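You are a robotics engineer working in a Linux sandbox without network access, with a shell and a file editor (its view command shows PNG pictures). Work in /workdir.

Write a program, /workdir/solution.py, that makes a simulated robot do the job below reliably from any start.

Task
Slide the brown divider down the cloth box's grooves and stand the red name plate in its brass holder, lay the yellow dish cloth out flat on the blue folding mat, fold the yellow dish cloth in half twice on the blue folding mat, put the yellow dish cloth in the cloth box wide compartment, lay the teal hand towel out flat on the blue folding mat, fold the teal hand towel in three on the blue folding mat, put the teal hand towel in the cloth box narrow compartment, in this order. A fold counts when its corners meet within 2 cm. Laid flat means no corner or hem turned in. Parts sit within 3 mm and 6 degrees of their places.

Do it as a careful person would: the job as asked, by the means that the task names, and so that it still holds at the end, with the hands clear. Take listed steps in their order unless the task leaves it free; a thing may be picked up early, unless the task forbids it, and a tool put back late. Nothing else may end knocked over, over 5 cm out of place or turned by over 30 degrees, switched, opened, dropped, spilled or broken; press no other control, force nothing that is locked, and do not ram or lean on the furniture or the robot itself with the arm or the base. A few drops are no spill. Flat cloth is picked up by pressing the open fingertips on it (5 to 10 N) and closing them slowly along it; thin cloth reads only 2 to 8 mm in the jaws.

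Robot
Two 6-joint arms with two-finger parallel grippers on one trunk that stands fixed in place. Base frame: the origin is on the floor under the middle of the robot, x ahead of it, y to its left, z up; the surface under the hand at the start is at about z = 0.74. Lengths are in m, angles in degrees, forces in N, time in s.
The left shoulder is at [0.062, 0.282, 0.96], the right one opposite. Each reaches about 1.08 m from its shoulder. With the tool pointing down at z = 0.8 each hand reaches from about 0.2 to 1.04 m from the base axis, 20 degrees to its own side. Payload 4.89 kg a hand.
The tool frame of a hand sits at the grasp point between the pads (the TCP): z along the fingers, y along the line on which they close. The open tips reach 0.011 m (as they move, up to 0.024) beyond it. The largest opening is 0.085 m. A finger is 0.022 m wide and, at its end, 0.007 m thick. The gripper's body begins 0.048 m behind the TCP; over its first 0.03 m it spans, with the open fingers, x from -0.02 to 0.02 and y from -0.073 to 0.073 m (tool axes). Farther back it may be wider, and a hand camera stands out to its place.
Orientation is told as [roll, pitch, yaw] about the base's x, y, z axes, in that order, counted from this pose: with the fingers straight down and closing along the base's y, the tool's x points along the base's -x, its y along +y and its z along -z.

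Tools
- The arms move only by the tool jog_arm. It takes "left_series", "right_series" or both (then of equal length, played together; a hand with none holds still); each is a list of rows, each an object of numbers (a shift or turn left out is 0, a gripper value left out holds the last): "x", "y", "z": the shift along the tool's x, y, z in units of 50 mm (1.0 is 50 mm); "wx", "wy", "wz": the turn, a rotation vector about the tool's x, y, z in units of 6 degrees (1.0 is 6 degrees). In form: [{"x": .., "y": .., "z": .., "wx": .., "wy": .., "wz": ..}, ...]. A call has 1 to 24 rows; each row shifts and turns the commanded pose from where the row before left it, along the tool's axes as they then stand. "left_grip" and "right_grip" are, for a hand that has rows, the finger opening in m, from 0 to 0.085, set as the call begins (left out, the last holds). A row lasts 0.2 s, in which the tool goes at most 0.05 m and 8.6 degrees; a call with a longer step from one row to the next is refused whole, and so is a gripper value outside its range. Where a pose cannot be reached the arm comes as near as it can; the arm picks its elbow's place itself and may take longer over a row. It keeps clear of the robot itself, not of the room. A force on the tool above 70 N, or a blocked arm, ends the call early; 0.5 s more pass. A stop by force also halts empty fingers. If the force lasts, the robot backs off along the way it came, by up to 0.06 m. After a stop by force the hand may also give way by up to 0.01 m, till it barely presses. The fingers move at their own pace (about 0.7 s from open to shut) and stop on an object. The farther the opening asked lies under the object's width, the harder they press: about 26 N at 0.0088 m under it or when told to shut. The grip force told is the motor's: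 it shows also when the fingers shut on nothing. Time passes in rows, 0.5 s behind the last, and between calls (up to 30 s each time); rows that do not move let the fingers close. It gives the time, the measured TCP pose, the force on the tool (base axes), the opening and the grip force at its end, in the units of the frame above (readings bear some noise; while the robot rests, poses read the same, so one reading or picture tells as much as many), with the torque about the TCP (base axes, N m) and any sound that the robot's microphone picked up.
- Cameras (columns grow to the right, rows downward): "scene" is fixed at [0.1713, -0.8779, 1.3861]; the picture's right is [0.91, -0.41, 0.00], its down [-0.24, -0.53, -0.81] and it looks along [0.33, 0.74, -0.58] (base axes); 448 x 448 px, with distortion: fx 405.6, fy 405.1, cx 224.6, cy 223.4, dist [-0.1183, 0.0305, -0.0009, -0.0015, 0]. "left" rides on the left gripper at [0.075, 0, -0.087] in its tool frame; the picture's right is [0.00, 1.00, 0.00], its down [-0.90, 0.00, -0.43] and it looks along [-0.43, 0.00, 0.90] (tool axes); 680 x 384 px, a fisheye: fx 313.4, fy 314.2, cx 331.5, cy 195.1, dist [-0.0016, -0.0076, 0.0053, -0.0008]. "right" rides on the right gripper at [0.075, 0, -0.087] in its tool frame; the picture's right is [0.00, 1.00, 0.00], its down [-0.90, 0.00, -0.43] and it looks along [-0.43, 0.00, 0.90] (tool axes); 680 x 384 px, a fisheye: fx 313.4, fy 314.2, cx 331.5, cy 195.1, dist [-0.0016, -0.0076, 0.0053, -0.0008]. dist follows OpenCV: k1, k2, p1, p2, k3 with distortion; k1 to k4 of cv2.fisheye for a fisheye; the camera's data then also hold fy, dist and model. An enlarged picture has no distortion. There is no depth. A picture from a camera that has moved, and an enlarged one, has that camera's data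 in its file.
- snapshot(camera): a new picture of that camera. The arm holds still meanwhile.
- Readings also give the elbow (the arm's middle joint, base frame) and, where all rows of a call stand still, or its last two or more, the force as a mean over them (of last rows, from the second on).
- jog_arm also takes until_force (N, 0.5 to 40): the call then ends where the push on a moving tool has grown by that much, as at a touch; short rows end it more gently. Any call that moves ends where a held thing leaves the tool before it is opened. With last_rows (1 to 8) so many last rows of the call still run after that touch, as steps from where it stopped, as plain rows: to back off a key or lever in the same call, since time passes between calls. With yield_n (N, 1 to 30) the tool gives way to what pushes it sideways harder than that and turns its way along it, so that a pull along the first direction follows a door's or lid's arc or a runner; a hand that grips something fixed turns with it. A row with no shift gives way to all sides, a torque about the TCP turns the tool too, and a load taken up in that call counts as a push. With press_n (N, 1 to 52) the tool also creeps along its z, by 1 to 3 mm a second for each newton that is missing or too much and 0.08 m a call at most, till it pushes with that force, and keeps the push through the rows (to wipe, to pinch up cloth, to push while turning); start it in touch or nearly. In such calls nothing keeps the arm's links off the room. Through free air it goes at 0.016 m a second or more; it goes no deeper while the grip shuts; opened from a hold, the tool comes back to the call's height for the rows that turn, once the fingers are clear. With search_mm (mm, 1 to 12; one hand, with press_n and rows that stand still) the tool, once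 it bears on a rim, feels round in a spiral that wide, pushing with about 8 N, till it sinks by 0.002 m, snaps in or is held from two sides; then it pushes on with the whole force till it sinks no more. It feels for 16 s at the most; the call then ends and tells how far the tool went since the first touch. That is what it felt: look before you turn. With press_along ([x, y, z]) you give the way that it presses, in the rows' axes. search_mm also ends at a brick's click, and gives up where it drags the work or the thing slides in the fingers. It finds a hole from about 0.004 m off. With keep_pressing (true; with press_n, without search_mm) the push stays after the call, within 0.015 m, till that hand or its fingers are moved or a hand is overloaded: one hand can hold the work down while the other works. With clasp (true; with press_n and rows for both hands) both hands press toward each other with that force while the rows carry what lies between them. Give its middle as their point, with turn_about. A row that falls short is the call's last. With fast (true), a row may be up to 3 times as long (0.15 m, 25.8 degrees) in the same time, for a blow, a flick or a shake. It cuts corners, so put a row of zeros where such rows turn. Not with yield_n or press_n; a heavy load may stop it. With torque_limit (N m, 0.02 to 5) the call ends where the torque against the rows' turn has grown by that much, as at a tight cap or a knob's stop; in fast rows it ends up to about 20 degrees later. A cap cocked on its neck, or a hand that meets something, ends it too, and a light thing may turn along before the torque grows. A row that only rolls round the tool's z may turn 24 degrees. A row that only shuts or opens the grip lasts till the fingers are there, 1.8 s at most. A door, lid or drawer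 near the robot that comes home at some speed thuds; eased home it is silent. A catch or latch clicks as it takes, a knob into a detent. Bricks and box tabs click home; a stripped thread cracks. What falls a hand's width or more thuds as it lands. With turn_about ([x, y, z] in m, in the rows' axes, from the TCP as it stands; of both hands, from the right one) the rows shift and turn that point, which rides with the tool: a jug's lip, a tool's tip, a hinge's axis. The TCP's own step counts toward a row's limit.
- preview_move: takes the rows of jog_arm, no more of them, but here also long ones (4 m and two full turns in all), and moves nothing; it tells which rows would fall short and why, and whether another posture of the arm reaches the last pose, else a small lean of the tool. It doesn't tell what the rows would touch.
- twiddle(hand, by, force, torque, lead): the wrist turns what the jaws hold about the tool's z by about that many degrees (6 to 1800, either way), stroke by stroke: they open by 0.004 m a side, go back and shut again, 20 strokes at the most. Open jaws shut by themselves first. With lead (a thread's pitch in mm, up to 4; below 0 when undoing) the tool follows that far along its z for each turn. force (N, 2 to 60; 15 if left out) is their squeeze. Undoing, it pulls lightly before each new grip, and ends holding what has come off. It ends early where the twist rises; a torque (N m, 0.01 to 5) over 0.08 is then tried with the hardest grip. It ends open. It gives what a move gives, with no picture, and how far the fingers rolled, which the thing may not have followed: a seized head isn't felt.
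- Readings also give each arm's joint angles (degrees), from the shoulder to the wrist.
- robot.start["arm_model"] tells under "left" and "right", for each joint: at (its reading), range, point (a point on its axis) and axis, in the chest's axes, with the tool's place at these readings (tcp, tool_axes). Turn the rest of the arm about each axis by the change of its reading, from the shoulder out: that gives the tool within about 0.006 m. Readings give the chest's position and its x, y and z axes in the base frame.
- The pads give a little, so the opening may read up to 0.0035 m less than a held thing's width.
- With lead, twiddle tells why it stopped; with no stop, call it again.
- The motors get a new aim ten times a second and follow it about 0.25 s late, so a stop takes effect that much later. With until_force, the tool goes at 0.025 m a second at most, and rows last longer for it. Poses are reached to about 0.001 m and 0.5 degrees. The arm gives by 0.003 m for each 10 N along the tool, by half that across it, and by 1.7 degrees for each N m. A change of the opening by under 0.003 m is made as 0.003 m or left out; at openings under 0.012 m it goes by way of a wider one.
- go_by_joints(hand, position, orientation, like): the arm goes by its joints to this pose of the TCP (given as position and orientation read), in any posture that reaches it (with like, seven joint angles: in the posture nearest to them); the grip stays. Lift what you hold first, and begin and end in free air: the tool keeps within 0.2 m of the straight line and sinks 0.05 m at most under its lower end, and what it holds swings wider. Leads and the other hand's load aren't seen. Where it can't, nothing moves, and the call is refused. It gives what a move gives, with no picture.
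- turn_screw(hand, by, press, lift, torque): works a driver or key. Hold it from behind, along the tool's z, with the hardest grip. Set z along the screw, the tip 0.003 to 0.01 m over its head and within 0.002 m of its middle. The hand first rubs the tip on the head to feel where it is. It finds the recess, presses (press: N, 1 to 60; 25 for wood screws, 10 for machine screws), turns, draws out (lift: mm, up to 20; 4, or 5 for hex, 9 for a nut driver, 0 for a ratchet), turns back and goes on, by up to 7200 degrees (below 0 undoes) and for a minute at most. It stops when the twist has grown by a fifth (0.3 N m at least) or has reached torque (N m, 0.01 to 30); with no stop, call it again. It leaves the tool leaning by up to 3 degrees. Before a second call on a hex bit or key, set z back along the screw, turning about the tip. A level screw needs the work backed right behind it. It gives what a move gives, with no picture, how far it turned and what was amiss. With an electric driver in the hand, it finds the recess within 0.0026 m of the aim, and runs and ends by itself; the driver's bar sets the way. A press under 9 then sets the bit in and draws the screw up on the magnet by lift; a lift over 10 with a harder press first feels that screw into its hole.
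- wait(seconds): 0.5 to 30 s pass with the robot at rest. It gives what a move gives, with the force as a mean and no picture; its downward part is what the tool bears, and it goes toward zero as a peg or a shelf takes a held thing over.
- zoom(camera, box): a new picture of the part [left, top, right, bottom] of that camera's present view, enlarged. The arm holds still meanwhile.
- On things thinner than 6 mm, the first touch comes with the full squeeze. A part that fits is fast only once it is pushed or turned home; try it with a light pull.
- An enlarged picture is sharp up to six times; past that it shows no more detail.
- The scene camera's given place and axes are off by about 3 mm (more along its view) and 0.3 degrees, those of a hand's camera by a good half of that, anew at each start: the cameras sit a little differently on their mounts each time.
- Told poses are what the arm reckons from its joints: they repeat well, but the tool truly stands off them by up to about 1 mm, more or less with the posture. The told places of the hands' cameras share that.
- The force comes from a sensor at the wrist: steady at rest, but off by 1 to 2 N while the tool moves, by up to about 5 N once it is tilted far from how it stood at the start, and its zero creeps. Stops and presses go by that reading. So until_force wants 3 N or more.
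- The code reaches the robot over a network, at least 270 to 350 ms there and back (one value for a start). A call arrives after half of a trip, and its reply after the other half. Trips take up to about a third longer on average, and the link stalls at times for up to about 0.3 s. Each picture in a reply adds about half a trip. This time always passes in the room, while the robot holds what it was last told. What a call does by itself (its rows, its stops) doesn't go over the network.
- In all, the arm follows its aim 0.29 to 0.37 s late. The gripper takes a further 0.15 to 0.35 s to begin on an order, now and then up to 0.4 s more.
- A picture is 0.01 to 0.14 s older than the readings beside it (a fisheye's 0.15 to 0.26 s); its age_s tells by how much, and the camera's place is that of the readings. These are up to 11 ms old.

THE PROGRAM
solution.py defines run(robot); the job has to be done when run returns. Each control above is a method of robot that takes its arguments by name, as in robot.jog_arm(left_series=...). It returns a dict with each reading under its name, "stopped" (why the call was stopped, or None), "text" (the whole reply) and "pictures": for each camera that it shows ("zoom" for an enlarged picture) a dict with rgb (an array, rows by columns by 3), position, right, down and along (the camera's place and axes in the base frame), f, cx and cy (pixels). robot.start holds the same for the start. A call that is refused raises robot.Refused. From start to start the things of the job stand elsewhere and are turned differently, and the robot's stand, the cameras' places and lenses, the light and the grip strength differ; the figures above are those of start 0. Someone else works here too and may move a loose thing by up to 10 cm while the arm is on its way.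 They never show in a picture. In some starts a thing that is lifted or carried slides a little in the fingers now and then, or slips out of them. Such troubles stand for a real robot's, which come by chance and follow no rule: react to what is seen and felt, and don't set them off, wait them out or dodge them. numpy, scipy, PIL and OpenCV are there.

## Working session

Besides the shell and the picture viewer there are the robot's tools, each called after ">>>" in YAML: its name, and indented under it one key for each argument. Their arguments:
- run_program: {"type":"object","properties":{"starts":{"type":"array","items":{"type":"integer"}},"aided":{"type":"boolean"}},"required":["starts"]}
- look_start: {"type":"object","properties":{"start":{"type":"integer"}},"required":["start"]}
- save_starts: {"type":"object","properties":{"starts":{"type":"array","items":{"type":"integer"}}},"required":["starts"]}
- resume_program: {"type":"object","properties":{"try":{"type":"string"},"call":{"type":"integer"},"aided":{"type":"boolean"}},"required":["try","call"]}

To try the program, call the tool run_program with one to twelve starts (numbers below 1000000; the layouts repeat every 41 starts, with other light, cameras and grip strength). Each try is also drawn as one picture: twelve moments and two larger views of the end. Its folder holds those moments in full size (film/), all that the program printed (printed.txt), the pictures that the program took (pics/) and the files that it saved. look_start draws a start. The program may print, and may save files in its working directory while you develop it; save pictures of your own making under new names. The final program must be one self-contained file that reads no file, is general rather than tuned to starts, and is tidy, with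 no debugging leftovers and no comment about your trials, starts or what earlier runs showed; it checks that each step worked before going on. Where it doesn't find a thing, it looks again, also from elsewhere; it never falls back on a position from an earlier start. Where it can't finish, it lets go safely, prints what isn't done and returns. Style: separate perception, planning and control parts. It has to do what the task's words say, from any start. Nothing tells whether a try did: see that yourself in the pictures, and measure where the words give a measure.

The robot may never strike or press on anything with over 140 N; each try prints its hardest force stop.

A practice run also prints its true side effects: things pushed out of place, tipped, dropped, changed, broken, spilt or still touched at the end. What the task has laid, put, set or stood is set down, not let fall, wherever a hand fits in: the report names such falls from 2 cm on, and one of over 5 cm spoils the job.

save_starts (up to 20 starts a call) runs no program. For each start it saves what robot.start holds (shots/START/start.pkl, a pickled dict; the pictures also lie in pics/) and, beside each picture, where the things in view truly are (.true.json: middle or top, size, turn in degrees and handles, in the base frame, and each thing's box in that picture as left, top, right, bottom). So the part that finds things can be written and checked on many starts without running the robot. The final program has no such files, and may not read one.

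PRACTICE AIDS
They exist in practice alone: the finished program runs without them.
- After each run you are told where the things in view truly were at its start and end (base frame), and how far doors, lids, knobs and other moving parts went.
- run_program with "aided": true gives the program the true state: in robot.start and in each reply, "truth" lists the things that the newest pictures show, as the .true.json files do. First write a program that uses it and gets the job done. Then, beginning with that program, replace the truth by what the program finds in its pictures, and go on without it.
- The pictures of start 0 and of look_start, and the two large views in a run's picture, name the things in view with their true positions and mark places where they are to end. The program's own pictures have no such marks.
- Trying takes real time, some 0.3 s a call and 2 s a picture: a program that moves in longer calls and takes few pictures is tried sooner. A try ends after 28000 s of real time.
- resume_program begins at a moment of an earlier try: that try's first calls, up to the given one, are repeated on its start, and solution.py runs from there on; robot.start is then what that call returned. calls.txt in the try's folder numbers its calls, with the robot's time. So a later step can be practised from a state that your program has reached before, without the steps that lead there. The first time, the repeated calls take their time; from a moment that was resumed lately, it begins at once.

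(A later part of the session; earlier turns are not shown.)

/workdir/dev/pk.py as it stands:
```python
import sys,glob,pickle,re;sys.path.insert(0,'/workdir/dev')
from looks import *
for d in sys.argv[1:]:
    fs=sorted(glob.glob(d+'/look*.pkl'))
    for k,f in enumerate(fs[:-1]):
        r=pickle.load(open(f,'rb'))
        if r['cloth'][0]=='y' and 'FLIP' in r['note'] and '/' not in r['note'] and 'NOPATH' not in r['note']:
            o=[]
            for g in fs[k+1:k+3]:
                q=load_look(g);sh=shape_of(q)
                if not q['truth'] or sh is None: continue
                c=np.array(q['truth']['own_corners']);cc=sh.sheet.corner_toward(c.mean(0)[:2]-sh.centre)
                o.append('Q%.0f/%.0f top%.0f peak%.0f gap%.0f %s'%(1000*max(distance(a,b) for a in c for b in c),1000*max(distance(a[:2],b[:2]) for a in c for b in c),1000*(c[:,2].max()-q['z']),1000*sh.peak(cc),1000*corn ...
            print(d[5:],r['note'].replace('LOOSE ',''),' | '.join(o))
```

```bash
cd /workdir; python3 dev/pk.py runs/077* 2>&1 | head -60; wc -l src/*; cat src/42_job_cloth.py
```

```text
077_start17 FLIP r8.8 r2.9  Q33/22 top28 peak17 gap36 UNFOLD r3.1 r2.3 | Q291/291 top20 peak31 gap318 l3.1/r3.9 l2.3/r
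077_start22 FLIP l6.0 l3.6  Q52/51 top19 peak4 gap93 UNFOLD r0.0 !PIN | Q56/55 top18 peak52 gap64 l2.4 l2.0 
077_start35 FLIP l6.1 l2.4  Q23/11 top23 peak21 gap11 TOP s l3.1  | Q23/13 top22 peak19 gap21 UNFOLD r3.7 r1.7
077_start36 FLIP r6.4 r2.0  Q29/17 top29 peak25 gap20 TOP s r2.8  | Q24/19 top22 peak19 gap27 
077_start37 FLIP l4.8 l2.4  Q9/7 top7 peak12 gap9 STOW r6.0  | Q9/6 top8 peak11 gap9 
077_start39 FLIP l6.5 l2.4  Q13/7 top14 peak15 gap12 STOW r6.0  | Q15/8 top14 peak13 gap14 
077_start48 FLIP l6.5 l2.3  Q18/12 top21 peak18 gap29 UNFOLD r3.0 r1.9 | Q277/277 top13 peak41 gap262 l3.0/r3.0 l6.5/r
077_start48 FLIP l6.1 l2.3  Q15/6 top16 peak16 gap10 STOW r6.8  | Q13/4 top14 peak18 gap13 
077_start58 FLIP l6.8 l2.3  Q14/6 top14 peak16 gap9 STOW r4.7  | Q17/6 top17 peak16 gap11 
077_start63 FLIP l6.4 l2.4  Q14/7 top14 peak12 gap10 STOW r6.4  | Q18/7 top17 peak16 gap11 
   190 src/00_head.py
   134 src/10_camera.py
    57 src/11_edges.py
    53 src/12_mat.py
   183 src/13_parts.py
   246 src/16_cloth.py
   227 src/20_plan_arm.py
   116 src/22_plan_parts.py
   355 src/26_plan_cloth.py
   142 src/30_control.py
    78 src/31_part_hands.py
   145 src/32_cloth_hands.py
    90 src/40_bench.py
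    88 src/41_job_parts.py
   269 src/42_job_cloth.py
    25 src/50_run.py
  2398 total

FOLD_TOLERANCES = (0.016, 0.016, 0.017, 0.018, 0.02, 0.03)


class ClothJob:
    """Lays one cloth flat, folds it and stows it, looking at it after every move."""
    cloth = wide = parts = least_stowed = None
    pinch_mark = 0.0          # what the dent that stowing leaves in the outline may add to its corner gap

    def __init__(self, bench, waiting=None):
        self.bench, self.rig, self.mat, self.waiting = bench, bench.rig, bench.mat, waiting
        self.hands = ClothHands(bench.rig)
        self.site = Rect(bench.mat.world([0.0, -0.004]), np.full(2, self.cloth.side), bench.mat.yaw)
        self.shape = self.neighbour = None
        self.loose_way = self.site.axes[0]
        self.tolerance = 0.0

    def finish(self):
        self.look(self.mat.world([0.08, 0.25]))
        for attempt, self.tolerance in enumerate(FOLD_TOLERANCES):
            if attempt:
                self.begin_anew()
            self.flatten()
            if self.fold() and self.stow():
                return
        raise StepFailed(f"the {self.cloth.name} does not lie neatly folded in its compartment")

    def look(self, likely=None):
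        bench = self.bench
        self.shape = bench.find_cloth(self.cloth, self.site.centre if likely is None else likely)
        self.neighbour = spot_cloth(self.waiting, bench.overview, self.mat, bench.box) if self.waiting else None

    def assign(self, tracks):
        return assign_hands(tracks, self.rig.parking, self.rig.obstacles)

    def handle(self, tracks, speed, **pinching):
        """Pinch the cloth, follow the tracks and let go. Tells whether that worked; None if out of reach."""
        path = self.assign(tracks)
        if path is None:
            return None
        path = self.hands.pinch(path, **pinching)
        if path and self.hands.lay(path, speed):
            return True
        self.hands.put_down(self.mat)
        return False

    # Laying flat

    def flatten(self):
        tried, areas, near_misses = [], [0.0, 0.0], 0
        for _ in range(16):
            if self.lies_smooth() if near_misses < 4 else self.lies_flat(0.013):
                return
            self.clear_site()
            areas.append(self.shape.area / self.cloth.side ** 2)
            near_misses += areas[-1] > 0.92
            stuck = areas[-1] < 0.55 and max(areas[-2:]) < areas[-3] + 0.03
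            if stuck:
                areas = [0.0, 0.0]
            tried = self.lift_and_lay(tried, stuck)
            self.look()
            self.smooth()
        if not self.lies_flat(0.013):
            raise StepFailed(f"the {self.cloth.name} does not lie flat")

    def lies_smooth(self):
        """Whether the cloth lies flat with its far corners, which end on top of the fold, well down."""
        sheet = self.shape.sheet
        return self.lies_flat(0.01) and max(map(self.shape.rise, sheet.ends(sheet.side_facing(self.site.axes[0])))) < 0.0075

    def lies_flat(self, longest_flap):
        return (self.shape.area > 0.95 * self.cloth.side ** 2 and self.mat.overhang(self.shape.outline).max() < 0.004
                and all(length < longest_flap for length, _, _ in turned_in_flaps(self.cloth, self.shape)))

    def clear_site(self):
        """Move the cloth that waits its turn off the site; where the two cling together, draw them apart."""
        if self.neighbour is None or self.site.overhang(self.neighbour).min() > 0.0:
            return
        for _ in range(3):
            intruder = self.bench.find_cloth(self.waiting, self.neighbour.mean(axis=0))
            away = clearing_tracks(self.waiting, intruder, self.shape, self.mat.world([0.12, 0.42]))
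            back = clearing_tracks(self.cloth, self.shape, intruder, self.site.world([0.0, -0.08]))
            choices = list(product(away[:6], back[:6] if self.touches_neighbour() else [])) + [[track] for track in away]
            path = next(filter(None, map(self.assign, choices)), None)
            if path:
                self.hands.drag(path)
                self.look(self.shape.centre)
            if not path or not self.touches_neighbour():
                return

    def touches_neighbour(self):
        return self.neighbour is not None and outside(self.neighbour, self.shape.outline[::3]).min() < 0.008

    def lift_and_lay(self, tried, one_handed):
        """Lift the cloth by the most promising pinches not yet tried, and lay it down again."""
        for pinches in lifting_options(self.cloth, self.shape, one_handed, self.neighbour):
            if any(len(old) == len(pinches) and all(min(distance(p.point, q.point) for q in old) < 0.015 for p in pinches)
                   for old in tried):
                continue
            laid = self.draw_out(pinches[0]) if len(pinches) == 1 else self.spread(pinches)
            if laid is not None:
                return [] if laid else tried + [pinches]
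        raise StepFailed(f"the {self.cloth.name} offers no edge to take it by")

    def draw_out(self, pinch):
        return self.handle([dragging_track(self.cloth, pinch, self.site)], 0.2, force=CREEP_FORCE if pinch.one_sided else PINCH_FORCE)

    def spread(self, pinches):
        """Hang the cloth between both hands and lay it down turned over. Tells whether that worked; None if out of reach."""
        hands, path = self.hands, self.assign(hanging_tracks(self.cloth, pinches, self.site))
        if path is None:
            return None
        path = hands.pinch(path, dig=True)
        if path and hands.carry(path) and hands.stretch(1.41 * self.cloth.side):
            laying = laying_path(self.cloth, pinches, {hand: self.rig.pose(hand) for hand in HANDS}, self.site)
            if hands.lay(laying, 0.17):
                return True
        hands.put_down(self.mat)
        return False

    def smooth(self):
        """Lay down the corners that stand up on a nearly flat cloth, and draw its wrinkles out."""
        tried, rounds = [], 0
        while rounds < 2 and self.shape.area > 0.9 * self.cloth.side ** 2 and not self.lies_flat(0.009):
            sheet = self.shape.sheet
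            ears = [ear for ear in sheet.corners[sheet.corner_dents > 0.009] if all(distance(ear, place) > 0.07 for place in tried)]
            flaps = [flap for flap in turned_in_flaps(self.cloth, self.shape)
                     if flap[0] < 0.03 and any(distance(ear, flap[1]) < 0.04 for ear in ears)]
            if flaps:
                tried.append(flaps[0][1])
                moved = self.lay_down(smoothing_track(self.cloth, *flaps[0]))
            else:
                rounds += 1
                moved = sheet.corner_dents.max() < 0.013 and sum(self.stroke([track]) for track in tautening_strokes(self.cloth, sheet))
            if moved:
                self.look()

    def lay_down(self, track):
        """Clasp a flap that stands up and lay it down. Tells whether that was within reach."""
        path = self.assign([track])
        if not path or not self.rig.travel(path[0], grip=CLASP_OPENING):
            return False
        self.hands.uncurl(path, most=0.003)
        return True

    def stroke(self, tracks):
        """Stroke the cloth. Tells whether that was within reach."""
        path = tracks and self.assign(tracks)
        if path:
            self.hands.stroke(path)
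        return bool(path)

    # Folding and stowing

    def fold(self):
        raise NotImplementedError

    def is_folded(self, parts, leeway=0.0):
        return corner_gap(self.cloth, self.shape, parts) < self.tolerance + leeway

    def stow(self):
        """Tells whether the cloth ends folded in its compartment."""
        for _ in range(3):
            if self.handle(self.stowing(compartment(self.bench.find_box(), self.wide)), 0.1, least=self.least_stowed):
                space = compartment(self.bench.find_box(), self.wide)
                self.look(space.centre)
                self.square_up(space)
                return (self.is_folded(self.parts, self.pinch_mark) and self.corners_are_down()
                        and space.overhang(self.shape.outline).max() < 0.003)
            self.look()
            if not self.is_folded(self.parts, self.pinch_mark / 2):
                break
        return False

    def stowing(self, space):
        """The tracks that take the folded cloth into its compartment."""
        raise NotImplementedError

    def square_up(self, space):
        """Set right what has shifted in the folded cloth, which lies in that space."""
        raise NotImplementedError

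    def corners_are_down(self):
        return True

    def begin_anew(self):
        if self.shape.area < MOSTLY_OPEN * self.cloth.side ** 2:
            self.unfold()
        elif self.lies_smooth():
            self.lift_and_lay([], one_handed=False)
            self.look()
        self.smooth()

    def unfold(self):
        """Undo a poor fold by lifting the cloth by its top layer."""
        if corner_gap(self.cloth, self.shape, (1, 2)) < 0.06 and self.spread(opening_pinches(self.cloth, self.shape.sheet, self.loose_way)) is not None:
            self.look()
            return
        for turn in range(4):
            drawn = self.draw_out(unfolding_pinches(self.shape, self.loose_way)[turn])
            if drawn is not None:
                self.look(None if drawn else self.shape.centre)
            if drawn:
                return


class DishClothJob(ClothJob):
    cloth, wide, parts = DISH_CLOTH, True, (2, 2)
    least_stowed, pinch_mark, crease_way = FOUR_PLIES, 0.022, None

    def fold(self):
        """Tells whether the cloth ends folded in half twice."""
        ahead, left = self.site.axes
        way = left if self.assign(self.flip_tracks(-left, 1)) else -left
        self.loose_way, self.crease_way = way - ahead, ahead
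        for _ in range(2):
            if self.lies_flat(0.013):
                self.flip(-way, layers=1)
        for end, leeway in ((ahead, 0.001), (-ahead, 0.02), (ahead, 0.02)):
            if self.is_folded((1, 2), leeway):
                self.loose_way, self.crease_way = way - end, end
                self.flip(end, layers=2)
        self.square_up(self.site)
        return self.is_folded(self.parts, 0.004) and self.corners_are_down()

    def stowing(self, space):
        return drawing_in(self.shape.sheet, self.shape.sheet.side_facing(self.crease_way), space)

    def square_up(self, space):
        if space is not self.site:
            turn = bearing(-space.axes[1]) - bearing(self.crease_way)
            self.loose_way, self.crease_way = turned(self.loose_way, turn), turned(self.crease_way, turn)
        for _ in range(2):
            if self.is_folded(self.parts, 0.02) and not self.corners_are_down():
                if self.lay_down(topping_track(self.cloth, self.shape, self.loose_way, -self.crease_way)):
                    self.look(space.centre)

    def corners_are_down(self):
        return self.shape.peak(self.shape.sheet.corner_toward(self.loose_way)) < self.tolerance + 0.0035

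    def flip_tracks(self, facing, layers):
        return flipping(self.cloth, self.shape, self.shape.sheet.side_facing(facing), layers, self.loose_way)

    def flip(self, facing, layers):
        """Lay the side that faces that way over the cloth."""
        self.handle(self.flip_tracks(facing, layers), 0.15, least=ONE_PLY if layers == 1 else DOUBLE_RIDGE)
        self.look()


class HandTowelJob(ClothJob):
    cloth, wide, parts = HAND_TOWEL, False, (1, 3)
    least_stowed, pinch_mark = TWO_PLIES, 0.008

    def fold(self):
        """Tells whether the towel ends folded in three."""
        for _ in range(2):
            if self.lies_flat(0.013):
                sheet = self.shape.sheet
                self.handle(pleating(self.cloth, sheet, sheet.side_facing(self.site.axes[0])), 0.12, force=PINCH_FORCE)
                self.look()
        return self.is_folded(self.parts)

    def stowing(self, space):
        return lifting_in(self.shape.sheet, space)

    def square_up(self, space):
        for _ in range(2):
            if self.stroke(squaring_strokes(self.cloth, self.shape.sheet, space)):
                self.look(space.centre)
```

```bash
cd /workdir; cat src/26_plan_cloth.py src/32_cloth_hands.py
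```

```text
# =============================================================================
# Planning: cloth
# =============================================================================

LAYER = 0.0013                        # thickness of one layer of cloth
PINCH_OPENING, CLASP_OPENING, GATHERED = 0.048, 0.046, 0.013
CREASE_BITE, CREASE_ROLL = 0.022, 0.014
CORNER_INSET, HEM_INSET = FINGER_HALF_WIDTH + 0.005, 0.028
CLASPED = 0.012                       # so much of a clasped hem is in the jaws
TIGHTENING = 0.005                    # a pleat is drawn so far past the hem, to set its lower crease
OFF_MIDDLE = 0.02                     # a doubled side is taken so much nearer to its loose corners
STAGGER = 0.0035                      # so far one of two hems may lie behind the other
TOP_THIRD = 0.308                     # share of a pleated cloth that its top layer takes
LAYING_LEAN = 25.0
LEAST_PINCH_GAP = 0.10
MOSTLY_OPEN = 0.66                    # share of the cloth's area


@dataclass
class Pinch:
    """The fingertips gather a ridge of cloth at `point` as they shut along `across`.

    In a one-sided pinch the inner finger, to which `across` points, stays where it is.
    """
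    point: np.ndarray
    across: np.ndarray
    opening: float = PINCH_OPENING
    layers: int = 1
    one_sided: bool = False
    step: float = 0.0         # the outer fingertip stands so much lower than the inner one
    roll: float = 0.0         # the pressing hand draws the top so far inward before it shuts

    @classmethod
    def at_edge(cls, edge, inward, bite, layers=1, roll=0.0):
        """The outer finger comes down beside the cloth and sweeps all layers up against the inner one."""
        return cls(edge + (bite + roll - 0.005) * inward, inward, bite + roll + 0.008, layers, True, 0.0007 * layers, roll=roll)

    @classmethod
    def on_line(cls, point, inward, bite):
        """Both fingers stand on the cloth and raise a ridge whose top is at that point."""
        return cls(point + (bite / 2 - 0.004) * inward, inward, bite + 0.002, one_sided=True)

    @property
    def yaw(self):
        return bearing(self.across) + 90.0

    @property
    def poses(self):
        """The hand as it hovers, lands, begins to shut and has gathered the cloth."""
        shut = replace(self.held(self.point, self.layers * LAYER), opening=GATHERED)
        opened = replace(shut, opening=self.opening)
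        if self.one_sided:
            lean = -np.degrees(self.step / self.opening) * self.across
            opened = replace(opened.shifted((0.005 - self.opening / 2) * self.across), lean=lean)
            shut = replace(shut, lean=lean - 2.2 * self.across)
        landed = opened.shifted(-self.roll * self.across)
        return [landed.shifted(z=0.005), landed, opened, shut]

    def touches(self, outline):
        """Whether an open finger would come down on what lies within the outline."""
        middle = self.poses[1].tip[:2]
        return outside(outline, [middle + way * (self.opening + FINGERTIP) / 2 * self.across for way in (1, -1)]).min() < 0.015

    def held(self, xy, height, turn=0.0):
        return Pose(at_height(xy, MAT_Z + height), self.yaw + turn)


def vertex_pinch(cloth, vertex, toward, inset=CORNER_INSET):
    """A pinch at a vertex, across the leg that points most nearly toward a place."""
    if not 68.0 < vertex.angle < 125.0:
        return Pinch.at_edge(vertex.point, vertex.inward, cloth.bite)
    way = int(np.argmax([leg @ (toward - vertex.point) for leg in vertex.legs]))
    inset += 0.01 * ramp(vertex.angle, 88.0, 68.0)
    return Pinch.at_edge(vertex.point + inset * vertex.legs[way], left_of(vertex.legs[way]) * (1, -1)[way], cloth.bite)


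def facing_offsets(sheet, side, inset):
    """For both ends of a side: the offset from its middle, and that of the place across from it on the opposite side."""
    return [(end * (sheet.lengths[side] / 2 - inset), -end * (sheet.lengths[side - 2] / 2 - inset)) for end in (-1, 1)]


def opening_pairs(cloth, shape):
    """Pairs of pinches by which the lifted cloth should fall more open, as (merit, pinches)."""
    options = []
    count = len(shape.outline)
    for vertex, way in product(shape.vertices, (1, -1)):
        steps = shape.edge_end(vertex, way)
        end = (vertex.index + way * steps) % count
        rim = shape.rim.take(vertex.index + way * np.arange(min(steps, 80)), mode="wrap")
        hem = vertex.cornerness * (0.4 + 0.6 * ramp(np.median(rim), 0.014, 0.006))
        length = distance(vertex.point, shape.outline[end])
        if length > cloth.side + 0.015:
            continue
        mates = [v for v in shape.vertices if abs(wrap(v.index - end, period=count)) < 8]
        if mates:
            merit = hem * (1.0 + 2.0 * ramp(length, 0.1, cloth.side) + mates[0].cornerness)
            mate = vertex_pinch(cloth, mates[0], vertex.point)
        else:
            end = (end - way * 20) % count
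            merit = hem * (1.0 + 2.0 * ramp(length - 0.02, 0.1, cloth.side))
            mate = Pinch.at_edge(shape.outline[end], shape.inward[end], cloth.bite)
        options.append((merit, [vertex_pinch(cloth, vertex, shape.outline[end]), mate]))
    for first, second in combinations(shape.vertices, 2):
        length = distance(first.point, second.point)
        merit = sum(0.4 * v.cornerness + 0.15 * ramp(v.blunt, 0.005, 0.002) for v in (first, second))
        merit += 0.4 * ramp(length, 0.1, 0.3)
        if length < cloth.side + 0.015:
            merit += 1.2 * first.cornerness * second.cornerness
        options.append((merit, [vertex_pinch(cloth, first, second.point), vertex_pinch(cloth, second, first.point)]))
    return options


def hem_pairs(cloth, shape):
    """Pairs of pinches at the ends of each side of a cloth that lies mostly open, as (merit, pinches)."""
    corners = [min(shape.vertices, key=lambda v: distance(v.point, corner) - 0.03 * v.cornerness + 4 * v.blunt)
               for corner in shape.bounds.corners()]
    options = []
    for first, second in zip(corners, corners[1:] + corners[:1]):
        merit = 3.0 * ramp(distance(first.point, second.point), 0.7 * cloth.side, 0.97 * cloth.side)
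        merit += sum(vertex.cornerness + 0.4 * ramp(shape.rise(vertex.point), 0.008, 0.002) for vertex in (first, second))
        merit += 0.3 * abs(unit(second.point - first.point)[0])
        options.append((merit, [vertex_pinch(cloth, first, second.point, HEM_INSET),
                                vertex_pinch(cloth, second, first.point, HEM_INSET)]))
    return options


def triangle_pairs(cloth, shape):
    """For a cloth folded along a diagonal: an end of the fold, and the upper of the two corners opposite it."""
    first, second = max(combinations(shape.vertices, 2), key=lambda pair: distance(pair[0].point, pair[1].point))
    if distance(first.point, second.point) < 1.1 * cloth.side:
        return []
    options = []
    for apex, end in product(shape.vertices, (first, second)):
        if min(distance(apex.point, first.point), distance(apex.point, second.point)) > 0.6 * cloth.side:
            upper = Pinch(apex.point + (PINCH_OPENING / 2 + 0.016) * apex.inward, apex.inward, layers=2)
            options.append((4.5 * apex.cornerness, [upper, vertex_pinch(cloth, end, apex.point)]))
    return options


def lifting_options(cloth, shape, one_handed, keep_off):
    """Sets of one or two pinches to lift a cloth by and lay it down more open, the most promising first."""
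    if shape.area > MOSTLY_OPEN * cloth.side ** 2:
        pairs = hem_pairs(cloth, shape)
    else:
        pairs = opening_pairs(cloth, shape) + triangle_pairs(cloth, shape)
    options = [(merit, pinches) for merit, pinches in pairs
               if distance(pinches[0].point, pinches[1].point) >= LEAST_PINCH_GAP and not one_handed]
    options += [(0.5 * vertex.cornerness + 0.1 * ramp(vertex.blunt, 0.005, 0.002),
                 [Pinch.at_edge(vertex.point, vertex.inward, cloth.bite)]) for vertex in shape.vertices]
    return [pinches for _, pinches in sorted(options, key=lambda option: -option[0])
            if keep_off is None or not any(pinch.touches(keep_off) for pinch in pinches)]


def vault(pose, xy, z, lean=(0.0, 0.0)):
    """From the pose to a place, over a hump that keeps the held cloth slack."""
    goal = Pose(at_height(xy, z), pose.yaw, pose.lean + lean)
    return [pose.toward(goal, share).shifted(z=0.3 * distance(pose.tip[:2], xy)) for share in (0.36, 0.64)] + [goal]


def slipping_off(track, way):
    """The track, and after it the pose to which the slackened fingers slip off what they held."""
    return track + [track[-1].shifted(0.018 * way, 0.012)]


def uncurling_track(pose, way, goal):
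    """Clasp the hem that stands up at the pose, take it back till it is bent the other way, and lay it on the goal."""
    clasp = [replace(pose, opening=CLASP_OPENING), replace(pose, opening=GATHERED)]
    bent = vault(pose, pose.tip[:2] - 0.075 * way, pose.tip[2] + 0.021, LAYING_LEAN * way)
    return slipping_off(clasp + bent + vault(bent[-1], goal - CLASPED * way, pose.tip[2] + 0.011), way)


def landing_track(cloth, pose, way, onward=0.01):
    """Set a pinched hem down at the pose, then take the curl out of it and lay it that much farther on."""
    hem = pose.tip[:2] + cloth.bite * way
    return [pose] + uncurling_track(pose.shifted((cloth.bite / 2 - 0.003) * way, -0.001), way, hem + onward * way)


def dragging_track(cloth, pinch, site):
    """Let the cloth hang from one pinch, then draw it across the site with its hollow side up."""
    turn = wrap(site.yaw - 90.0 - bearing(pinch.across), period=180.0)
    way = direction(bearing(pinch.across) + turn)
    places = [(-0.19, 1.27 * cloth.side), (-0.19, 1.1 * cloth.side), (0.08, 0.03), (0.11, 0.005)]
    *drawn, last = (pinch.held(site.world([-0.03, 0.0]) + along * way, height, turn) for along, height in places)
    return pinch.poses + [pinch.held(pinch.point, 0.18)] + drawn + landing_track(cloth, last, way)


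def hanging_tracks(cloth, pinches, site):
    """Lift the cloth by two pinches till it hangs over the site, the hands side by side."""
    line = pinches[0].point - pinches[1].point
    middle = pinches[1].point + line / 2
    turn = wrap(site.yaw + 90.0 - bearing(line), period=180.0)
    height = cloth.side + 0.02
    tracks = []
    for pinch, sign in zip(pinches, (1, -1)):
        twist = turn + wrap(bearing(line) - pinch.yaw, period=180.0)
        track = pinch.poses
        for share, z in ((0.0, 0.08), (0.25, 0.2), (0.5, height), (0.75, height), (1.0, height)):
            xy = middle + share * (site.world([-0.03, 0.0]) - middle)
            xy = xy + sign * np.linalg.norm(line) / 2 * direction(bearing(line) + share * turn)
            track.append(pinch.held(xy, z, share * twist))
        tracks.append(track)
    return tracks


def laying_path(cloth, pinches, hanging, site):
    """From hanging taut between the hands, draw the cloth down onto the site, the way that turns it over."""
    line = pinches[0].point - pinches[1].point
    way = np.copysign(1.0, -line[1] * left_of(line) @ sum(pinch.across for pinch in pinches))
    gap = distance(hanging["left"].tip, hanging["right"].tip) - 0.003
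    middle = max(0.0, gap / 2 - 0.135)
    end = cloth.side / 2 - cloth.bite - 0.005
    profile = [(end - cloth.side - 0.015, cloth.side), (end - cloth.side - 0.005, cloth.side - 0.05), (end - 0.03, 0.024), (end, 0.005)]
    tracks = []
    for hand in HANDS:
        *drawn, last = (replace(hanging[hand], tip=at_height(site.world([way * x, middle + SIDE[hand] * gap / 2]), MAT_Z + z),
                                opening=0.0) for x, z in profile)
        track = drawn + landing_track(cloth, last, way * site.axes[0])
        tracks.append([within_reach(hand, pose, spare=0.008) for pose in track])
    return [dict(zip(HANDS, poses)) for poses in zip(*tracks)]


def turned_in_flaps(cloth, shape):
    """Where a nearly flat cloth falls short of its square, as (how far, place on its outline, way out), corners first."""
    square = shape.sheet.full_square(cloth.side)
    border = np.concatenate([np.linspace(start, end, 6)[:-1] for start, end in zip(square, np.roll(square, -1, axis=0))])
    flaps = []
    for count, point in enumerate(border):
        index = np.linalg.norm(shape.outline - point, axis=1).argmin()
        crease, corner = shape.outline[index], count % 5 == 0
        length, way = distance(point, crease), unit(point - crease)
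        if length < 0.006 or way @ shape.inward[index] > 0.0:
            continue
        if corner:
            crease = crease + left_of(way) * np.clip(left_of(way) @ (square.mean(axis=0) - crease) / 14, -0.01, 0.01)
        flaps.append((length + corner, (length, crease, way)))
    return [flap for _, flap in sorted(flaps, key=lambda flap: -flap[0])]


def smoothing_track(cloth, length, crease, way, ground=MAT_Z):
    """Lay down a flap that stands up at the cloth's edge."""
    border = crease + length * way
    clasp = Pose(at_height(border - max(length, cloth.bite / 2) * way, ground + 0.004), bearing(way) + 90.0)
    return uncurling_track(clasp, way, border)


def stroking_track(start, shift, z):
    """Press on the cloth at a place and draw it along."""
    end = Pose(at_height(start + shift, z), bearing(shift))
    return [end.shifted(-shift, 0.006), end, end.shifted(z=0.03)]


def tautening_strokes(cloth, sheet):
    """Strokes that draw out the corners of a wrinkled cloth which fall farthest short of its square."""
    square = sheet.full_square(cloth.side)
    lags = [(corner, min(square - corner, key=np.linalg.norm)) for corner in sheet.corners]
    return [stroking_track(corner + 0.04 * unit(sheet.centre - corner), lag + 0.002 * unit(lag), MAT_Z + 3 * LAYER)
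            for corner, lag in sorted(lags, key=lambda lag: -np.linalg.norm(lag[1]))[:2] if np.linalg.norm(lag) > 0.006]


def flipping(cloth, shape, side, layers, loose_way):
    """Lay a side over the cloth onto the opposite one: a single layer by its corners, a doubled one by its middle."""
    sheet, tracks = shape.sheet, []
    aside = np.copysign(OFF_MIDDLE, -left_of(sheet.inward(side)) @ loose_way)
    for offset, far_offset in facing_offsets(sheet, side, 0.03) if layers == 1 else [(aside, -aside)]:
        hem, far = sheet.hem(side, offset), sheet.hem(side + 2, far_offset)
        pinch = Pinch.at_edge(sheet.edge(side, offset), sheet.inward(side), cloth.bite + STAGGER * (layers - 1), layers)
        way = unit(far - hem)
        landing = far + (0.001 * (layers - 1) - cloth.bite) * way
        ground = max(layers * LAYER, shape.height_near(landing + cloth.bite / 2 * way) - 0.003)
        *over, last = vault(pinch.held(pinch.point, layers * LAYER), landing, MAT_Z + ground + layers * LAYER + 0.0035)
        tracks.append(pinch.poses + over + landing_track(cloth, last, way, onward=0.0))
    return tracks


def topping_track(cloth, shape, loose_way, facing):
    """Lay down the top one of the loose corners of a cloth folded in four, which stands up on the side that faces that way."""
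    corner, way = shape.sheet.corner_toward(loose_way), -shape.sheet.inward(shape.sheet.side_facing(facing))
    border = corner + np.copysign(CORNER_INSET, left_of(way) @ -loose_way) * left_of(way)
    return smoothing_track(cloth, 0.0, border, way, MAT_Z + 0.006)


def pleating(cloth, sheet, side):
    """Lift the line a third in from a side and lay it on the opposite hem, which folds the cloth in three."""
    tracks = []
    for offset, far_offset in facing_offsets(sheet, side, 0.028):
        hem, far = sheet.hem(side, offset), sheet.hem(side + 2, far_offset)
        way = unit(far - hem)
        pinch = Pinch.on_line(hem + TOP_THIRD * (far - hem), way, cloth.bite)
        over = vault(pinch.held(pinch.point, LAYER), far - cloth.bite / 2 * way, MAT_Z + 0.01, LAYING_LEAN * way)
        tracks.append(slipping_off(pinch.poses + over + [over[-1].shifted(TIGHTENING * way)], way))
    return tracks


def drawing_in(sheet, side, space):
    """Take a folded cloth by its last crease, and draw it round and in over the box's wall, trailing behind the hand."""
    pinch = Pinch.at_edge(sheet.edge(side), sheet.inward(side), CREASE_BITE, 4, CREASE_ROLL)
    wall, way = space.size[1] / 2, -space.axes[1]
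    places = [(xy, 0.03) for xy in np.linspace(pinch.point, space.world([0.0, wall + 0.15]), 4)]
    places += [(space.world([0.0, y]), z) for y, z in ((wall + 0.09, 0.04), (wall + 0.03, 0.06), (wall - 0.03, 0.06),
                                                       (-0.05, 0.035), (-0.078, 0.013))]
    track, tail = pinch.poses, pinch.point + 0.06 * pinch.across
    for xy, z in places:
        tail = xy + 0.06 * unit(tail - xy)
        track.append(pinch.held(xy, z, wrap(bearing(tail - xy) - bearing(pinch.across))))
    return [slipping_off(track[:-1] + [replace(track[-1], lean=LAYING_LEAN * way)], way)]


def lifting_in(sheet, space):
    """Take a pleated strip by its thick side, lift it, and draw it in crosswise over the wall, which keeps its layers together."""
    side, offsets = sheet.side_facing(space.axes[0]), (-0.088, 0.088)
    bite = float(np.clip(sheet.depth(side) - 0.053, 0.02, 0.028))
    pinches = [Pinch.at_edge(sheet.edge(side, offset), sheet.inward(side), bite, 3) for offset in offsets]
    turn = wrap(space.yaw - bearing(pinches[0].across), period=180.0)
    way = -direction(bearing(pinches[0].across) + turn)
    places = ((-0.07, 0.125), (-0.07, 0.085), (-0.03, 0.06), (0.004, 0.045), (0.023, 0.014))
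    tracks = [pinch.poses + [pinch.held(pinch.point + 0.03 * pinch.across, 0.125)]
              + [pinch.held(space.world([0.0, 0.005]) + offset * left_of(way) + x * way, z, turn) for x, z in places]
              for pinch, offset in zip(pinches, offsets)]
    return [track + [replace(track[-1].shifted(-0.006 * way, 0.03), opening=0.026)] for track in tracks]


def squaring_strokes(cloth, sheet, space):
    """Strokes that draw the upper crease of a stowed strip out over the bottom hem, at each end where that sticks out."""
    side, tracks = sheet.side_facing(-space.axes[0]), []
    for offset, far_offset in facing_offsets(sheet, side, 0.035):
        hem, inward = sheet.edge(side, offset), sheet.inward(side)
        lag = distance(hem, sheet.edge(side + 2, far_offset)) - TOP_THIRD * cloth.side
        end, shift = hem + max(0.014, space.overhang(hem) + 0.017) * inward, -(lag + 0.002) * inward
        if 0.007 < lag < 0.03:
            tracks.append(stroking_track(end - shift, shift, BOX_FLOOR_Z + 3 * LAYER))
    return tracks


def opening_pinches(cloth, sheet, loose_way):
    """Two pinches of the top layer of a cloth folded in half, behind its hem."""
    side = min(np.argsort(sheet.lengths)[2:], key=lambda long_side: sheet.inward(long_side) @ loose_way)
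    return [Pinch.on_line(sheet.edge(side, offset) + cloth.bite * sheet.inward(side), sheet.inward(side), cloth.bite)
            for offset, _ in facing_offsets(sheet, side, HEM_INSET)]


def unfolding_pinches(shape, loose_way):
    """Pinches of the top layer of a folded cloth, near its corners; first the one that lies farthest that way."""
    pinches = []
    for corner in sorted(shape.sheet.corners, key=lambda corner: -corner @ loose_way):
        inward = unit(shape.centre - corner)
        pinches.append(Pinch(corner + 0.06 * inward, inward, layers=4 + round((shape.z - MAT_Z) / LAYER)))
    return pinches


def clearing_tracks(cloth, shape, other, goal):
    """Tracks that each take a cloth by its edge to the goal, first those that begin nearest to the other cloth."""
    nearest = 25 * np.argsort(outside(other.outline, shape.outline[::25]))
    pinches = [Pinch.at_edge(shape.outline[k], shape.inward[k], cloth.bite) for k in nearest]
    return [pinch.poses + [pinch.held(xy, z) for xy, z in ((pinch.point, 0.1), ((pinch.point + goal) / 2, 0.15), (goal, 0.04), (goal, 0.012))]
            for pinch in pinches if not pinch.touches(other.outline)]


PINCH_FORCE, CREEP_FORCE, STROKE_FORCE = 7.0, 5.0, 3.5
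SLACK = 0.013
ONE_PLY, TWO_PLIES, FOUR_PLIES = 0.0008, 0.0018, 0.0027       # the least that these read in the jaws
DOUBLE_RIDGE = 0.0044                                         # two layers that have both gathered into a ridge


class ClothHands:
    """Pinching, carrying and releasing cloth."""

    def __init__(self, rig):
        self.rig = rig

    def holding(self, hands, least=ONE_PLY):
        return all(least < self.rig.opening(hand) < GATHERED - 0.001 for hand in hands)

    def bear_down(self, hands, force):
        for rows in (5, 3, 3, 3):
            self.rig.hold(hands, rows=rows, press_n=force)
            if all(self.rig.force(hand)[2] > 0.6 * force for hand in hands):
                return

    def creep(self, poses, force, **options):
        """Go to the poses without ceasing to press on the cloth."""
        rig = self.rig
        rig.move({hand: pose.at(rig.pose(hand).tip[2]) for hand, pose in poses.items()}, speed=0.02, press_n=force, **options)

    def gather(self, start, end, steps, force):
        """Work the pressing fingers from one pose and opening to the other."""
        for share in np.linspace(0.0, 1.0, steps + 1)[1:]:
            self.creep({hand: pose.toward(end[hand], share) for hand, pose in start.items()}, force,
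                       grip={hand: pose.opening + share * (end[hand].opening - pose.opening) for hand, pose in start.items()})

    def shut(self, hands):
        if self.rig.hold(hands, grip=0.0):
            self.rig.shift(hands, z=0.002, grip=0.0)

    def pinch(self, path, least=ONE_PLY, force=CREEP_FORCE, dig=False):
        """Press the open fingers on the cloth and shut them slowly along it, as the path's first poses tell.

        Returns the rest of the path if each hand holds at least that much; else spreads the cloth out again.
        With `dig`, a hand that stays empty beside a full one tries once more, farther in.
        """
        rig, (hovering, landed, opened, shut, *onward) = self.rig, path
        if not rig.travel(hovering, grip={hand: pose.opening for hand, pose in opened.items()}):
            return None
        self.bear_down(opened, force)
        if any(distance(landed[hand].tip, opened[hand].tip) > 0.002 for hand in opened):
            self.creep(opened, force)
        self.gather(opened, shut, 4, force)
        self.shut(opened)
        empty = [hand for hand in opened if not self.holding([hand])]
        if dig and len(empty) == 1 and len(opened) == 2:
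            self.dig(empty[0], opened[empty[0]], shut[empty[0]])
        if self.holding(opened, least):
            return onward
        self.gather(shut, opened, 2, CREEP_FORCE)
        return None

    def dig(self, hand, opened, shut):
        rig = self.rig
        deeper = unit((shut.tip - opened.tip)[:2])
        rig.move({hand: replace(shut.shifted(0.006 * deeper, 0.008), lean=shut.lean - (shut.lean @ deeper) * deeper)})
        rig.hold([hand], grip=PINCH_OPENING)
        self.bear_down([hand], PINCH_FORCE)
        rig.hold([hand], grip=GATHERED, press_n=PINCH_FORCE)
        self.shut([hand])

    def carry(self, path, speed=0.2):
        """Follow the path; tells whether the cloth is still held at its end."""
        stopped = self.rig.move(*path, speed=speed)
        return not stopped and self.holding(path[0])

    def stretch(self, widest):
        """Draw the hands apart till the cloth between them is taut."""
        poses = {hand: self.rig.pose(hand) for hand in HANDS}
        line = (poses["left"].tip - poses["right"].tip)[:2]
        shift = unit(line) * max(widest - np.linalg.norm(line), 0.0) / 2
        self.rig.move({hand: pose.shifted(SIDE[hand] * shift) for hand, pose in poses.items()},
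                      speed=0.025, until_force=3.0)
        return self.holding(HANDS)

    def release(self, hands, opening=0.03):
        self.rig.hold(hands, grip=opening)

    def lay(self, path, speed):
        """Carry the cloth along the path, taking it anew where the fingers open. Tells whether it got there."""
        carried = list(takewhile(lambda poses: not any(pose.opening for pose in poses.values()), path[:-1]))
        if not (self.carry(carried[:1], speed) and self.carry(carried[1:], speed)):
            return False
        if len(carried) == len(path) - 1:
            self.slip_off(path[-1])
        else:
            self.release(path[0])
            self.uncurl(path[len(carried):], start=carried[-1])
        return True

    def uncurl(self, path, most=GATHERED, start=None):
        """Shut the hovering fingers on a standing hem, take it along the path and slip off it.

        A hand whose end of the hem has lain down by itself holds that end in place meanwhile.
        """
        rig, (clasp, _, *bending, laid, off) = self.rig, path
        rig.move(clasp, speed=0.04, grip=CLASP_OPENING, start=start)
        for opening in ((CLASP_OPENING + GATHERED) / 2, GATHERED):
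            rig.hold(clasp, grip=opening)
        self.shut(clasp)
        empty = {hand: pose for hand, pose in clasp.items() if not ONE_PLY < rig.opening(hand) < most}
        if len(empty) < len(clasp):
            down, up = ({hand: pose.shifted(z=z) for hand, pose in empty.items()} for z in (-0.0035, 0.005))
            rig.move(*({**poses, **down} for poses in (clasp, *bending)), {**laid, **up}, speed=0.12)
        self.slip_off({hand: replace(rig.pose(hand), tip=rig.pose(hand).tip + off[hand].tip - laid[hand].tip) for hand in clasp})

    def slip_off(self, poses):
        slack = {hand: self.rig.opening(hand) + SLACK for hand in poses}
        self.release(poses, slack)
        self.rig.move(poses, speed=0.06, grip={hand: max(pose.opening, slack[hand]) for hand, pose in poses.items()})

    def drag(self, path):
        """Pinch the cloth and take it along the path, whether or not all of it follows."""
        for poses in self.pinch(path) or []:
            self.rig.move(poses, speed=0.12)
        self.release(path[0])

    def stroke(self, path):
        """Press the shut fingertips lightly on the cloth and draw them along it."""
        start, end, off = path
        if self.rig.travel(start, grip=0.0):
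            self.bear_down(start, STROKE_FORCE)
            self.creep(end, STROKE_FORCE)
            self.rig.move(off, speed=0.06)

    def put_down(self, mat):
        """Lay whatever a hand still holds down on the mat."""
        rig = self.rig
        hands = [hand for hand in HANDS if self.holding([hand])]
        if not hands:
            return
        middle = np.mean([rig.pose(hand).tip[:2] for hand in hands], axis=0)
        shift = mat.world(np.clip(mat.local(middle), -0.06, 0.06)) - middle
        rig.travel({hand: within_reach(hand, replace(rig.pose(hand).shifted(shift).at(MAT_Z + 0.02), lean=np.zeros(2)))
                    for hand in hands})
        self.release(hands)
```

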